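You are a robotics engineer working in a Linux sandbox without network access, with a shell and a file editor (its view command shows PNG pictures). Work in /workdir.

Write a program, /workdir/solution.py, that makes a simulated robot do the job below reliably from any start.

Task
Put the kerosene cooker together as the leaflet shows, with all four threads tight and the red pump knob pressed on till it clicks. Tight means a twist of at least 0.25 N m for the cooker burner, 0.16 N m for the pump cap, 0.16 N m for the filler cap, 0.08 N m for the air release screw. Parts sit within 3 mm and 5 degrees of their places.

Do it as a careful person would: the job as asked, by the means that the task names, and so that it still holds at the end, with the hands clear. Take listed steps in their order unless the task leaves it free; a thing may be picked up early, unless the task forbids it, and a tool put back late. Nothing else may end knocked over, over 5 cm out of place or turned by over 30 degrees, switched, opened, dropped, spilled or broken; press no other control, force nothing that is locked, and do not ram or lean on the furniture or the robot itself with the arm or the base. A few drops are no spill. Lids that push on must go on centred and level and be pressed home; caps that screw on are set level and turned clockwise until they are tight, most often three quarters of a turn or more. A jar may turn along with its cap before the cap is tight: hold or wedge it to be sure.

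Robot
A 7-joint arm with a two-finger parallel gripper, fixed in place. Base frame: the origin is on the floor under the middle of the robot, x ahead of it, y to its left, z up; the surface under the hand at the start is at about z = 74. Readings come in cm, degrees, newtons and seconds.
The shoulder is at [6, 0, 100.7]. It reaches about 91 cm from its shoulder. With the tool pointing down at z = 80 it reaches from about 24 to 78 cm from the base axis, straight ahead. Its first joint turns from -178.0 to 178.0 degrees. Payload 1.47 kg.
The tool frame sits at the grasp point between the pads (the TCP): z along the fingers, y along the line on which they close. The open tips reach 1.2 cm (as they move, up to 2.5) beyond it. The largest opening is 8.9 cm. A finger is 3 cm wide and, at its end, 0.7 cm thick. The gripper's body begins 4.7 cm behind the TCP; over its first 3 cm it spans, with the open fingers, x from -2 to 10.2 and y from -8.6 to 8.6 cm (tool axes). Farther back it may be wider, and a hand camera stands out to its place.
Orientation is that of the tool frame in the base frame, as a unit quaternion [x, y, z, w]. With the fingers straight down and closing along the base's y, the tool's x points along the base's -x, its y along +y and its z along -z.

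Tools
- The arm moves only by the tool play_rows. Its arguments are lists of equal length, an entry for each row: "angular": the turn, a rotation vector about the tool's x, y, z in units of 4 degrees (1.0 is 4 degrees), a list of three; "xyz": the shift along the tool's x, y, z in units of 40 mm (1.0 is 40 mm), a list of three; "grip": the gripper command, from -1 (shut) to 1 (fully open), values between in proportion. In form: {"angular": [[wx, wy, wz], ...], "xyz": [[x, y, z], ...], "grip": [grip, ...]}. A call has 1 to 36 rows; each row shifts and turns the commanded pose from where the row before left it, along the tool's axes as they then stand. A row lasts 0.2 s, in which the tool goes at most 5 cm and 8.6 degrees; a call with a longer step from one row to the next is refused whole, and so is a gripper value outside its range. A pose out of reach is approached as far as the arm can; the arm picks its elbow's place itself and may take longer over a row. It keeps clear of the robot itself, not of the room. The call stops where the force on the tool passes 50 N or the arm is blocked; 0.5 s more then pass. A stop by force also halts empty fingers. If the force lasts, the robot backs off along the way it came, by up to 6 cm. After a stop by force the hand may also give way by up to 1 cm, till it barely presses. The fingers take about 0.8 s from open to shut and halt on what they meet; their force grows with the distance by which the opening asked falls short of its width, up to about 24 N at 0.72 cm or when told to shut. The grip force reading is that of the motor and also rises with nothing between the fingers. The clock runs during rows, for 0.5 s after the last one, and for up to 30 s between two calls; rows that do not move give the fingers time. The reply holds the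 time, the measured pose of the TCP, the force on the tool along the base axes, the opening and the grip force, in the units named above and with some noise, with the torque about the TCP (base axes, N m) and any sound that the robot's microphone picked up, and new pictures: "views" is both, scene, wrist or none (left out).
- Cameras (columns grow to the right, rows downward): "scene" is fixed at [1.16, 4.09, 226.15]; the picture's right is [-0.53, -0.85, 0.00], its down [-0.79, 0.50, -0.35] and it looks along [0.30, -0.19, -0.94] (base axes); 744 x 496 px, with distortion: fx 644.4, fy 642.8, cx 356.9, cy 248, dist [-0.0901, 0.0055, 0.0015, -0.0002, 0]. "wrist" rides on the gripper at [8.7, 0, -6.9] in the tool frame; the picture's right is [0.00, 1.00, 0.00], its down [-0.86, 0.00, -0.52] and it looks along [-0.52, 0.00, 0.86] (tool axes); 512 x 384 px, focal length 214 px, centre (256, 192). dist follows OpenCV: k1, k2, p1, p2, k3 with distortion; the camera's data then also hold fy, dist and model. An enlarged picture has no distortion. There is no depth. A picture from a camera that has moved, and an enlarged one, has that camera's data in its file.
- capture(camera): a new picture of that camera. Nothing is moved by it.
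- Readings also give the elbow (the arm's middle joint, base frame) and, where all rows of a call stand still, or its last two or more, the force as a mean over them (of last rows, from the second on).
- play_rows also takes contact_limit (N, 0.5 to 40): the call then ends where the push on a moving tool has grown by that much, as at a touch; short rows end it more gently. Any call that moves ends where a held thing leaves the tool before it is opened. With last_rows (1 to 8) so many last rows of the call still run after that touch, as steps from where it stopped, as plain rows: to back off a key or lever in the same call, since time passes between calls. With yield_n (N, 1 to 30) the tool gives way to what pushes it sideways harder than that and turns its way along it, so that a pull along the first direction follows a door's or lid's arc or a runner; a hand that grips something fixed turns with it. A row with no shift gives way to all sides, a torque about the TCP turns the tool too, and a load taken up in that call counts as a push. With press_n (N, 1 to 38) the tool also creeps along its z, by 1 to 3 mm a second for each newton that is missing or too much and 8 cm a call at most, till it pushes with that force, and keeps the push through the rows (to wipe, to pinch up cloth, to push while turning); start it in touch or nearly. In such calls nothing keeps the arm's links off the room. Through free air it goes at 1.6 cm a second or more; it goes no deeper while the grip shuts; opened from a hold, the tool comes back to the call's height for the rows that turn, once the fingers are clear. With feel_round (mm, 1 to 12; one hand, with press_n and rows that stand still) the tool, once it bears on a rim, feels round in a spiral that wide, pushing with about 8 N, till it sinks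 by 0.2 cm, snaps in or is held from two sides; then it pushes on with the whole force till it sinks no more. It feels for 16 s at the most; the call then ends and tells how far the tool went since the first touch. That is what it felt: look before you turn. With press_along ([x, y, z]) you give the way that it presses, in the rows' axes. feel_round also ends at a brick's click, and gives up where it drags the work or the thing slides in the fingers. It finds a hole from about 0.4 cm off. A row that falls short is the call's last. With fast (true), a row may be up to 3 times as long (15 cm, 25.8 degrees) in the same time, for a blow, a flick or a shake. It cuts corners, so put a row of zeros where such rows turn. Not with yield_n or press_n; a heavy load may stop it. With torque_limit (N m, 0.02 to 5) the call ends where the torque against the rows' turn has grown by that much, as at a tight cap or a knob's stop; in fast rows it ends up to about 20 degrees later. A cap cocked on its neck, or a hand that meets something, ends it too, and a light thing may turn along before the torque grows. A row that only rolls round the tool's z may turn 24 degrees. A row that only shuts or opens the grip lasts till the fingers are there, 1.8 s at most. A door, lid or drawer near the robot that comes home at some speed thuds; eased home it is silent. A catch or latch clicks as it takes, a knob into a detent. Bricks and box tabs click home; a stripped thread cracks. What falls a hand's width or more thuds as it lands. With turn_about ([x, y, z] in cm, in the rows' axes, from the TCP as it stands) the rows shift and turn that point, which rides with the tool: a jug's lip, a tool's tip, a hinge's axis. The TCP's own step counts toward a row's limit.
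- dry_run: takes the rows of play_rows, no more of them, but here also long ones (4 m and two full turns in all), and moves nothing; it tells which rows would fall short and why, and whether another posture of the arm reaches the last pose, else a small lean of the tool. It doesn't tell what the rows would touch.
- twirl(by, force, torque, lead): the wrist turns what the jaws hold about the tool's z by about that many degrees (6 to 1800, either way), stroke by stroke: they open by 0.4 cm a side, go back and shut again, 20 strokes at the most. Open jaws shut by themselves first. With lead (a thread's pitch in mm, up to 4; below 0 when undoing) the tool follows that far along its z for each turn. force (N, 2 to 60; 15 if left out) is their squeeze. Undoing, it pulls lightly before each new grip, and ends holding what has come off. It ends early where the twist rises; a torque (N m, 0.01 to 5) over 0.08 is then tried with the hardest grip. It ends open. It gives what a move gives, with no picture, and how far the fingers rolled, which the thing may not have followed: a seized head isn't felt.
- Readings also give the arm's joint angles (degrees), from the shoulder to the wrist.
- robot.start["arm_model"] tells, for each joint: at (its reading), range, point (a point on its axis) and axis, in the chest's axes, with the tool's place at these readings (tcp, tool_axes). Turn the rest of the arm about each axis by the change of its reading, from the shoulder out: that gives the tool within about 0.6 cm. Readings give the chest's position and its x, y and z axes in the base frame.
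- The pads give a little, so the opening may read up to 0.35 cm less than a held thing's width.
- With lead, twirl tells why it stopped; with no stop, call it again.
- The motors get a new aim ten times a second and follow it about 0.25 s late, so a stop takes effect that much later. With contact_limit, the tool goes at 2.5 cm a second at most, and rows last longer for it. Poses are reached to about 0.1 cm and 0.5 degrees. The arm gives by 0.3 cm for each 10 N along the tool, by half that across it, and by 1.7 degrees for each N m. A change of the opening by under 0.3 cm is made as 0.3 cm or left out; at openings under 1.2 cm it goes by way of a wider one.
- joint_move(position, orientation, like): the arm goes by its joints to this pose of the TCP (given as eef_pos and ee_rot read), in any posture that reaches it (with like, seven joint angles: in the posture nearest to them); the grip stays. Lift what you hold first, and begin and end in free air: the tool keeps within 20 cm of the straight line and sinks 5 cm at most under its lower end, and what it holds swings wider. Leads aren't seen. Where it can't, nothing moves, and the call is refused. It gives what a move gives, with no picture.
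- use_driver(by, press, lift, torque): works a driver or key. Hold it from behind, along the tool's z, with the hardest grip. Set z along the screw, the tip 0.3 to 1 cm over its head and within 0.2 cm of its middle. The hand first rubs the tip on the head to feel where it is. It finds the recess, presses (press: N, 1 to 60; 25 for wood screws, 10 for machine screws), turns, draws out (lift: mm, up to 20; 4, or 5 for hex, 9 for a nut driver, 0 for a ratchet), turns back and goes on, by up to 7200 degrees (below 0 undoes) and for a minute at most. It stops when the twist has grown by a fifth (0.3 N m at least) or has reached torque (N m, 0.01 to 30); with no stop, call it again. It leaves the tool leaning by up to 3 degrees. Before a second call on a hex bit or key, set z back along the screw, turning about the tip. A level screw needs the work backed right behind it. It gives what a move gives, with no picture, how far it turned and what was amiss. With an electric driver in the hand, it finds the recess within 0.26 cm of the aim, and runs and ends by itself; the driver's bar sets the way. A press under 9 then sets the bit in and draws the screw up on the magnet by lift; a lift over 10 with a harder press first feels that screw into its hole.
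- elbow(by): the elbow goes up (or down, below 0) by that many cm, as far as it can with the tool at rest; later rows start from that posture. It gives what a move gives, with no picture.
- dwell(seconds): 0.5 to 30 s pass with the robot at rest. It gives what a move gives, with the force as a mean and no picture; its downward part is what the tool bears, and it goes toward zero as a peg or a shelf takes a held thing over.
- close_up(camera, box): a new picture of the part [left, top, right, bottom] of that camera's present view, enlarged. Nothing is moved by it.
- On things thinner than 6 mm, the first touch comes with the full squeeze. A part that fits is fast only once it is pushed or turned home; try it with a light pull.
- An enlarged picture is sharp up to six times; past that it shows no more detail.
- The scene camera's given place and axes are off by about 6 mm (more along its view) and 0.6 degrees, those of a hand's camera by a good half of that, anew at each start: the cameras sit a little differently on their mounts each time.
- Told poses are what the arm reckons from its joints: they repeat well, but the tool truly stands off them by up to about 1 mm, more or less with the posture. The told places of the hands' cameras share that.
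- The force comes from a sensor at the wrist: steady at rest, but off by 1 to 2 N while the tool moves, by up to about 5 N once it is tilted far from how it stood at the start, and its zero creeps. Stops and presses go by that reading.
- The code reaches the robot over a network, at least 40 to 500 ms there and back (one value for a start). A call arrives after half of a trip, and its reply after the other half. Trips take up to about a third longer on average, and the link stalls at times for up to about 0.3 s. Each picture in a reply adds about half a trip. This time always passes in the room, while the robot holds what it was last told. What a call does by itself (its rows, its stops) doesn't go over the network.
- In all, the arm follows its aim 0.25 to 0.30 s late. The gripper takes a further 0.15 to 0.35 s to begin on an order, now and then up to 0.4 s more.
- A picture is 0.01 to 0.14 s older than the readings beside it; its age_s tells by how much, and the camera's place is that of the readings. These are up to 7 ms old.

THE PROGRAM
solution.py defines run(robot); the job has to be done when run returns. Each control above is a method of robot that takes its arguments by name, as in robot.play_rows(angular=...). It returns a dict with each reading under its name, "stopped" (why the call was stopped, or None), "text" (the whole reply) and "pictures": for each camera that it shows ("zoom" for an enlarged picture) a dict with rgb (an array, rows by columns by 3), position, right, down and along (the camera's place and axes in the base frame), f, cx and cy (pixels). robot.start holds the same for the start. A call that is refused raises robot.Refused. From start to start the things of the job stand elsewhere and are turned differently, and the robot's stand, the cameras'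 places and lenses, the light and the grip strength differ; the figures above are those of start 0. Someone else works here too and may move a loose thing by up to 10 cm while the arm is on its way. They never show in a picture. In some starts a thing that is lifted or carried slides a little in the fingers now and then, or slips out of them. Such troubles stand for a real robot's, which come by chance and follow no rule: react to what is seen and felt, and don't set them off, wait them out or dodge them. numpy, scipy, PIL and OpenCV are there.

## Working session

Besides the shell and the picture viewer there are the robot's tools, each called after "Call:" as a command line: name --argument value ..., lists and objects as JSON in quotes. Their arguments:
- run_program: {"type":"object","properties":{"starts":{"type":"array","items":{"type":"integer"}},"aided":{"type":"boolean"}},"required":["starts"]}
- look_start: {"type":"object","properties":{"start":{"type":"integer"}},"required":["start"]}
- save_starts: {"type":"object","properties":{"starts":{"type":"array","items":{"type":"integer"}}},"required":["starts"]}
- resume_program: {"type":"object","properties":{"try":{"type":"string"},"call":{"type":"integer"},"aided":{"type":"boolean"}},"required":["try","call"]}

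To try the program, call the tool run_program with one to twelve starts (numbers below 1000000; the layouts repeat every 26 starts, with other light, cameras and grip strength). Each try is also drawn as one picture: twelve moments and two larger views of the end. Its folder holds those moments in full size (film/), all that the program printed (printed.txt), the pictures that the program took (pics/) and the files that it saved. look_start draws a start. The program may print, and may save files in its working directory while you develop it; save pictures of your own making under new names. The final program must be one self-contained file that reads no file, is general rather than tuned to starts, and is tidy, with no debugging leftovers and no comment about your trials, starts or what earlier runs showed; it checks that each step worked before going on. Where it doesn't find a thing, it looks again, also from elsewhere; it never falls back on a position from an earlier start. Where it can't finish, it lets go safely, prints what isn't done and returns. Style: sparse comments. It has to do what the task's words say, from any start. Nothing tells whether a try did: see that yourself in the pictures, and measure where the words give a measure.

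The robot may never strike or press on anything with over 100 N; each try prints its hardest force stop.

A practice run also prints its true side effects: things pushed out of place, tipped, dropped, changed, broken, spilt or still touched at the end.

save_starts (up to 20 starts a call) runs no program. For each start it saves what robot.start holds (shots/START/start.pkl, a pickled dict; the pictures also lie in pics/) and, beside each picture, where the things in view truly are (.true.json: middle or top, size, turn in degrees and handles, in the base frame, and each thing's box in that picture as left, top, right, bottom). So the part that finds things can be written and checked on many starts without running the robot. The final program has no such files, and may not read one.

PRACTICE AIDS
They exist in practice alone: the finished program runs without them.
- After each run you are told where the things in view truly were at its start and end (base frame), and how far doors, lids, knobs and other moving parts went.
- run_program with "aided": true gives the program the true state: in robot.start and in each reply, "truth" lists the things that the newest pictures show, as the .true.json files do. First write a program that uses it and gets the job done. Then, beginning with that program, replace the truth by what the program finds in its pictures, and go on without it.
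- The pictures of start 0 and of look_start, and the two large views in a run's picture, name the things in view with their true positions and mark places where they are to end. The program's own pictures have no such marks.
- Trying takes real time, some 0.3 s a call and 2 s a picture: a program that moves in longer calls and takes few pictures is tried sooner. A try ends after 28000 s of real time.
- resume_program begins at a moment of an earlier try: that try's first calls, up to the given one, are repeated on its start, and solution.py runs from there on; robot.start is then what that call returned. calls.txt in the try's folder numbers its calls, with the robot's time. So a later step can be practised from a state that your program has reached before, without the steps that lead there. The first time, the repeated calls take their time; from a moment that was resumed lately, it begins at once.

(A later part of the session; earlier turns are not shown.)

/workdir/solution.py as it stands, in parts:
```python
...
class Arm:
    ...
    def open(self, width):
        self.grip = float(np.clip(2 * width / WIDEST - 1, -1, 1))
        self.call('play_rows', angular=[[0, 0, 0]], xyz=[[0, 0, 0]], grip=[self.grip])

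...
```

```bash
cd /workdir && grep -n "Lost(" -B8 -A2 solution.py | sed -n 12,220p
```

```text
--
1123-    def still_held(self, landed=False):
1124-        """Checks the grip. A part that has only turned in the fingers is not let go in the air."""
1125-        if not self.load or self.arm.opening > max(0.2, self.grip.width - 0.6):
1126-            return
1127-        part, grip = self.load[0], self.grip
1128-        self.arm.rest()
1129-        if landed or self.arm.opening < 0.2:
1130-            self.release(self.held_pose())
1131:            raise Lost(part.name)
1132-        self.grip = Grip(self.arm.opening, 0)
1133-        if grip is part.grip:
--
1184-                    worth -= abs(lean) / 12 + abs(grip.point[1]) / 5 + 2 * abs(PLAY - grip.play) + aslant / 2
1185-                    worth += self.plan_put(part, tool, grip.width, seat, symmetry)[0]
1186-                    if worth > best[0]:
1187-                        best = worth, grip, take
1188-                if best[0] > 3.6:
1189-                    return best[1:]
1190-        if best[1] is None:
1191-            self.empty += part.shape.at(here)
1192:            raise Lost(part.name, 'seems to be out of reach')
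1193-        return best[1:]
1194-
--
1390-        return self.sight((lie or part).shape, T, [span, span, 0, 0, 0, spin * span], part.name, pivot=pivot)
1391-
1392-    def check(self, part, span):
1393-        """Looks closely at a part that is about to be taken."""
1394-        if part.shape is LEG and part.lie(self.where[part.name]):  # its shadow has sharper edges than it has
1395-            return self.where[part.name]
1396-        match = self.sight_part(part, span)
1397-        if not match.clear:
1398:            raise Lost(part.name)
1399-        self.where[part.name] = match.pose
1400-        return match.pose
1401-
1402-    def close_on(self, take, width, name, aslant=False):
1403-        """Goes down and grips. A retry makes do with less depth: the hand may not fit further."""
1404-        arm = self.arm
1405-        arm.settle(backed(take, arm.pose[2, 3] - take[2, 3], aslant))
1406-        arm.move(take, 0.3, contact_limit=6)
1407-        if arm.pose[2, 3] > take[2, 3] + (1.3 if len(self.failed) > 1 else 0.3):
1408:            raise Lost(name)
1409-        arm.open(0)
1410-        if abs(arm.opening - width) > 0.4:
1411-            if arm.opening < 0.2 and name in LEGS and tilt(self.where[name]) > 45:
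1412-                self.empty += LEG.at(self.where[name])
1413-            arm.open(max(width, arm.opening) + 1.6)
1414:            raise Lost(name)
1415-
1416-    def pick(self, part, grip, take):
--
1476-            shape, (x, y, _) = MARKS[name]
1477-            return shape, self.where['body'] @ pose([x, y, 0]), 'body'
1478-        return SPIGOT if name in LEGS else SHAPES[name], self.where[name], name
1479-
1480-    def find_mark(self, name):
1481-        shape, T, owner = self.mark(name)
1482-        match = self.sight(shape, T, [1, 1, 0, 0, 0, 0], owner)
1483-        if not match.clear:
1484:            raise Lost('body')
1485-        if owner in ('body', 'burner'):
1486-            self.place('body', pose(match.pose[:3, 3] - T[:3, 3]) @ self.where['body'])
--
1509-            spots = [self.find_mark(mark) for mark in part.marks]
1510-            seat = self.where['body'] @ part.seat
1511-            return [pose([*spot, seat[2, 3]], seat[:3, :3]) for spot in spots]
1512-        pairs = []
1513-        for leg in LEGS:
1514-            with contextlib.suppress(Lost):
1515-                pairs.append(((self.where['body'] @ PART[leg].seat)[:2, 3], self.find_mark(leg)))
1516-        if len(pairs) < 2:
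1517:            raise Lost('body')
1518-        was, now = np.array(pairs).transpose(1, 0, 2)
1519-        angle = np.angle(np.vdot((was - was.mean(0)) @ [1, 1j], (now - now.mean(0)) @ [1, 1j]), True)
--
1556-                self.still_held(landed=True)
1557-                high = arm.pose[2, 3] - goals[-1][2, 3]
1558-            if -0.65 < high < play:
1559-                self.release(pose(seats[-1][:3, 3], turn('z', heading(self.held_pose()[:3, 0]))))
1560-                self.carrier[part.name] = 'body'
1561-                return
1562-            arm.move(raised(goals[-1], high + 0.1), 0.2)
1563-            arm.rise(part.entry + 1.5, 0.7)
1564:        raise Lost('body')
1565-
1566-    def stroke(self, part, degrees, zero):
--
1606-                    del self.carrier[part.name]
1607-                    raise Trouble('it sits cocked on its thread')
1608-                self.where[part.name] = pose(raised(T, -thread.depth)[:3, 3], turn('z', hand_angles(arm.pose)[0]))
1609-                arm.open(wide)
1610-                return
1611-            arm.open(wide)
1612-            arm.roll(-180 if thread.grip else arm.present()[3] - half, 24)
1613-        arm.open(wide)
1614:        raise Lost(part.name)
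1615-
1616-    def press_home(self, part):
--
1636-        raise Trouble(f'the {part.name} did not click')
1637-
1638-    def confirm(self, part):
1639-        """Draws back, and looks whether the part sits in its place."""
1640-        self.arm.rise(6)
1641-        play = 1.2 if part.thread else 0.4  # tightening can shift the whole cooker
1642-        match = self.sight_part(part, play + 0.3)
1643-        if not match.clear or np.hypot(*match.x[:2]) > play:
1644:            raise Lost(part.name)
1645-
1646-    # ---- moving parts on the table
--
1804-            if len(ANY_LOOKS[name]) == 1:
1805-                return
1806-            part, lie = PART[name], PART[name].lie(self.where[name])
1807-            if self.make_out_rod(part, lie) if isinstance(lie, Rod) else self.make_out(part):
1808-                return
1809-            middle = apply(self.where[name], part.height / 2 * UP)
1810-            barred += Shape(solids=[tube(2, -1, 12)]).at(standing(middle[0], middle[1]))
1811-            self.where[name] = last
1812:        raise Lost(name)
1813-
1814-    def find_again(self, name):
```

View /workdir/runs/071_start180/film.png

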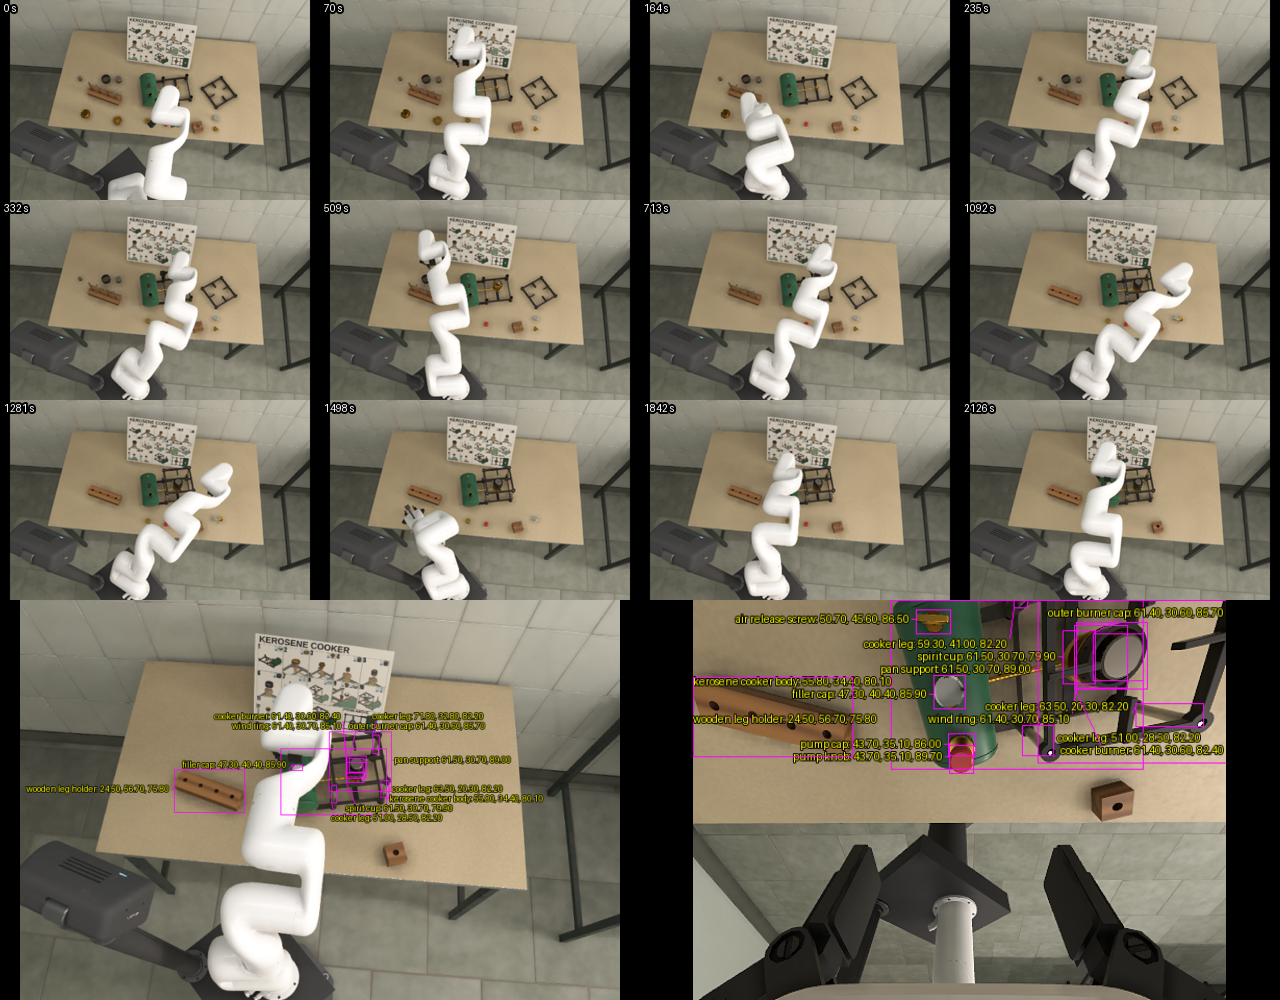

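```bash
cd /workdir && sed -n 1566,1637p solution.py; grep -n "Thread(" solution.py; echo ---; grep -nE "open\(['\"]|np\.load|pickle|truth|imwrite|start [0-9]|trial|debug|DEBUG" solution.py; echo ---; grep -n "print(" solution.py; python3 -c "import ast;ast.parse(open('solution.py').read());print('parses')"; sed -n 1835,1894p solution.py
```

```text
    def stroke(self, part, degrees, zero):
        """Turns it on by those degrees, slowly near the thread's end; gives whether it has come tight."""
        arm, thread = self.arm, part.thread
        enough = 1.25 * thread.twist + 0.04
        while degrees > 1:
            free, start = thread.degrees - 60 - self.turned[part.name], arm.present()[3]
            angle, step = (min(degrees, free), 15) if free > 15 else (min(degrees, 140), 4)
            stopped = arm.roll(angle, step, thread.pitch * angle / 360, torque_limit=enough)
            self.turned[part.name] += start - arm.present()[3]
            degrees -= angle
            if stopped:
                for _ in range(12):
                    arm.rest()
                    if arm.state['moment'][2] - zero > enough:
                        return True
                    arm.roll(0.7, 0.35)
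                break
        return False

    def tighten(self, part):
        """Turns it clockwise, stroke by stroke, until the wrist feels more than the twist asked."""
        arm, thread, T = self.arm, part.thread, self.where[part.name]
        grip, wide, half = thread.grip or part.grip, part.grip.width + 1.2, thread.stroke / 2
        first = (heading(T[:3, 0]) - arm.polar(T)[0] + 30) % 180 - 30 if thread.grip else half
        level = pose(T[:3, 3]) @ grip.tool(hand_angles(arm.pose)[0], 0)
        arm.open(wide)
        if arm.pose[2, 3] > level[2, 3] + 3:
            self.travel(raised(level, 5))
        arm.edge_to(level)
        arm.roll(arm.present()[3] - first, 24)
        arm.settle(T)
        for _ in range(int(1.5 * thread.degrees / thread.stroke) + 3):
            zero = arm.state['moment'][2]
            arm.open(0)
            if abs(arm.opening - grip.width) > 0.4:
                break
            if self.stroke(part, arm.present()[3] + half, zero):
                if self.turned[part.name] < thread.stroke / 2:
                    arm.roll(-self.turned[part.name] - 15, 10)
                    arm.open(wide)
                    del self.carrier[part.name]
                    raise Trouble('it sits cocked on its thread')
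                self.where[part.name] = pose(raised(T, -thread.depth)[:3, 3], turn('z', hand_angles(arm.pose)[0]))
                arm.open(wide)
                return
            arm.open(wide)
            arm.roll(-180 if thread.grip else arm.present()[3] - half, 24)
        arm.open(wide)
        raise Lost(part.name)

    def press_home(self, part):
        """Presses on its top with the shut fingers until it clicks."""
        arm, T = self.arm, self.where[part.name]
        tools = ([pose(T[:3, 3] + part.height * UP, hand_axes(yaw, lean)) @ pose([min(lean, 1.2), 0, -finger_tip(0)])
                  for yaw in range(0, 360, 15)] for lean in (0, 8, 15))
        tops = (self.best_tool(group, 0, self.scenery(part.name), 1.5)[1] for group in tools)
        top = next((G for G in tops if G is not None), None)
        if top is None:
            raise Trouble(f'the {part.name} is out of reach')
        arm.rise(4, 1.0)
        arm.open(0)
        self.travel(raised(top, 1.5))
        arm.settle(top)
        arm.sink_to(top[2, 3] - 0.6, 4)
        for force in (20, 30, 38):
            if re.search('heard:.*(snap|click)', arm.press(force)['text']):
                arm.rise(1.5, 0.3)
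                arm.open(part.grip.width + 1.2)
                self.where[part.name] = raised(T, -part.snap)
                return
        raise Trouble(f'the {part.name} did not click')

1028:    Part('burner', BURNER, Grip(4.6, 4.5), (0, 0, 5.5), 1.4, ['stud'], thread=Thread(0.25, 0.6, 0.15)),
1035:         thread=Thread(0.08, 0.6, 0.1, Grip(0.5, 1.3), 180)),
1036:    Part('filler cap', FILLER_CAP, Grip(3.2, 0.25), (*FILLER, 11.1), 1.0, ['filler'], thread=Thread(0.16, 0.3, 0.1)),
1038:    Part('pump cap', PUMP_CAP, Grip(3.2, 0.25), (*PUMP, 11.2), 4.6, ['plunger', 'pump'], thread=Thread(0.16, 0.3, 0.1)),
---
---
1879:                print(f'{part.name}: {new}')
1891:        print('The cooker is put together.')
1893:        print(f'Stopped: {trouble}. Not fitted: {", ".join(part.name for part in left)}.')
parses
        except Lost as lost:
            trouble = lost
        if isinstance(trouble, Lost):
            self.find_again(trouble.name)

    def withdraw(self):
        """Puts back what is still held, and takes the open hand clear."""
        with contextlib.suppress(Trouble, self.arm.robot.Refused):
            self.recover(None)
            if self.load:
                self.lay(self.where[self.load[0].name])
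        if not self.load:
            self.arm.open(WIDEST)
        self.arm.rise(np.clip(TABLE + 32 - self.arm.pose[2, 3], 0.1, 15))

    # ---- the steps

    def fit(self, part):
        if self.load and self.grip is not part.grip:
            self.lay(self.where[self.load[0].name])
        if not self.load and self.carrier.get(part.name) != 'body':
            self.draw_near()
            if part.name == LEGS[0]:
                self.make_room()
            for _ in range(3):
                if lie := part.lie(self.where[part.name]):
                    self.turn_up(part, lie)
            self.pick(part, *self.plan(part, [part.grip], self.where['body'] @ part.seat, part.symmetry))
        if self.load:
            self.put_on(part)
        if part.thread:
            self.tighten(part)
        if part.snap:
            self.press_home(part)
        self.confirm(part)

    def do(self, part):
        trouble = None
        for _ in range(8):
            try:
                if trouble:
                    self.recover(trouble)
                return self.fit(part)
            except Trouble as new:
                print(f'{part.name}: {new}')
                trouble = new
        raise trouble


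def run(robot):
    job, left = Job(Arm(robot)), list(PARTS)
    try:
        job.prepare()
        while left:
            job.do(left[0])
            left.pop(0)
        print('The cooker is put together.')
    except Exception as trouble:
        print(f'Stopped: {trouble}. Not fitted: {", ".join(part.name for part in left)}.')
    job.withdraw()
```

```bash
cd /workdir && for d in runs/070_start* runs/071_start*; do echo "$d $(cmp -s $d/solution.py solution.py && echo same-file) retries=$(grep -c 'not where\|out of reach\|cocked\|click' $d/printed.txt) last='$(tail -1 $d/printed.txt)'"; done
```

```text
runs/070_start172 same-file retries=1 last='The cooker is put together.'
runs/070_start173 same-file retries=5 last='The cooker is put together.'
runs/070_start174 same-file retries=1 last='The cooker is put together.'
runs/070_start175 same-file retries=1 last='The cooker is put together.'
runs/070_start176 same-file retries=1 last='The cooker is put together.'
runs/070_start177 same-file retries=0 last='The cooker is put together.'
runs/070_start178 same-file retries=1 last='The cooker is put together.'
runs/070_start179 same-file retries=2 last='The cooker is put together.'
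runs/071_start180 same-file retries=6 last='The cooker is put together.'
runs/071_start181 same-file retries=1 last='The cooker is put together.'
runs/071_start182 same-file retries=1 last='The cooker is put together.'
runs/071_start183 same-file retries=4 last='The cooker is put together.'
runs/071_start184 same-file retries=0 last='The cooker is put together.'
runs/071_start185 same-file retries=0 last='The cooker is put together.'
runs/071_start186 same-file retries=0 last='The cooker is put together.'
runs/071_start187 same-file retries=0 last='The cooker is put together.'
```

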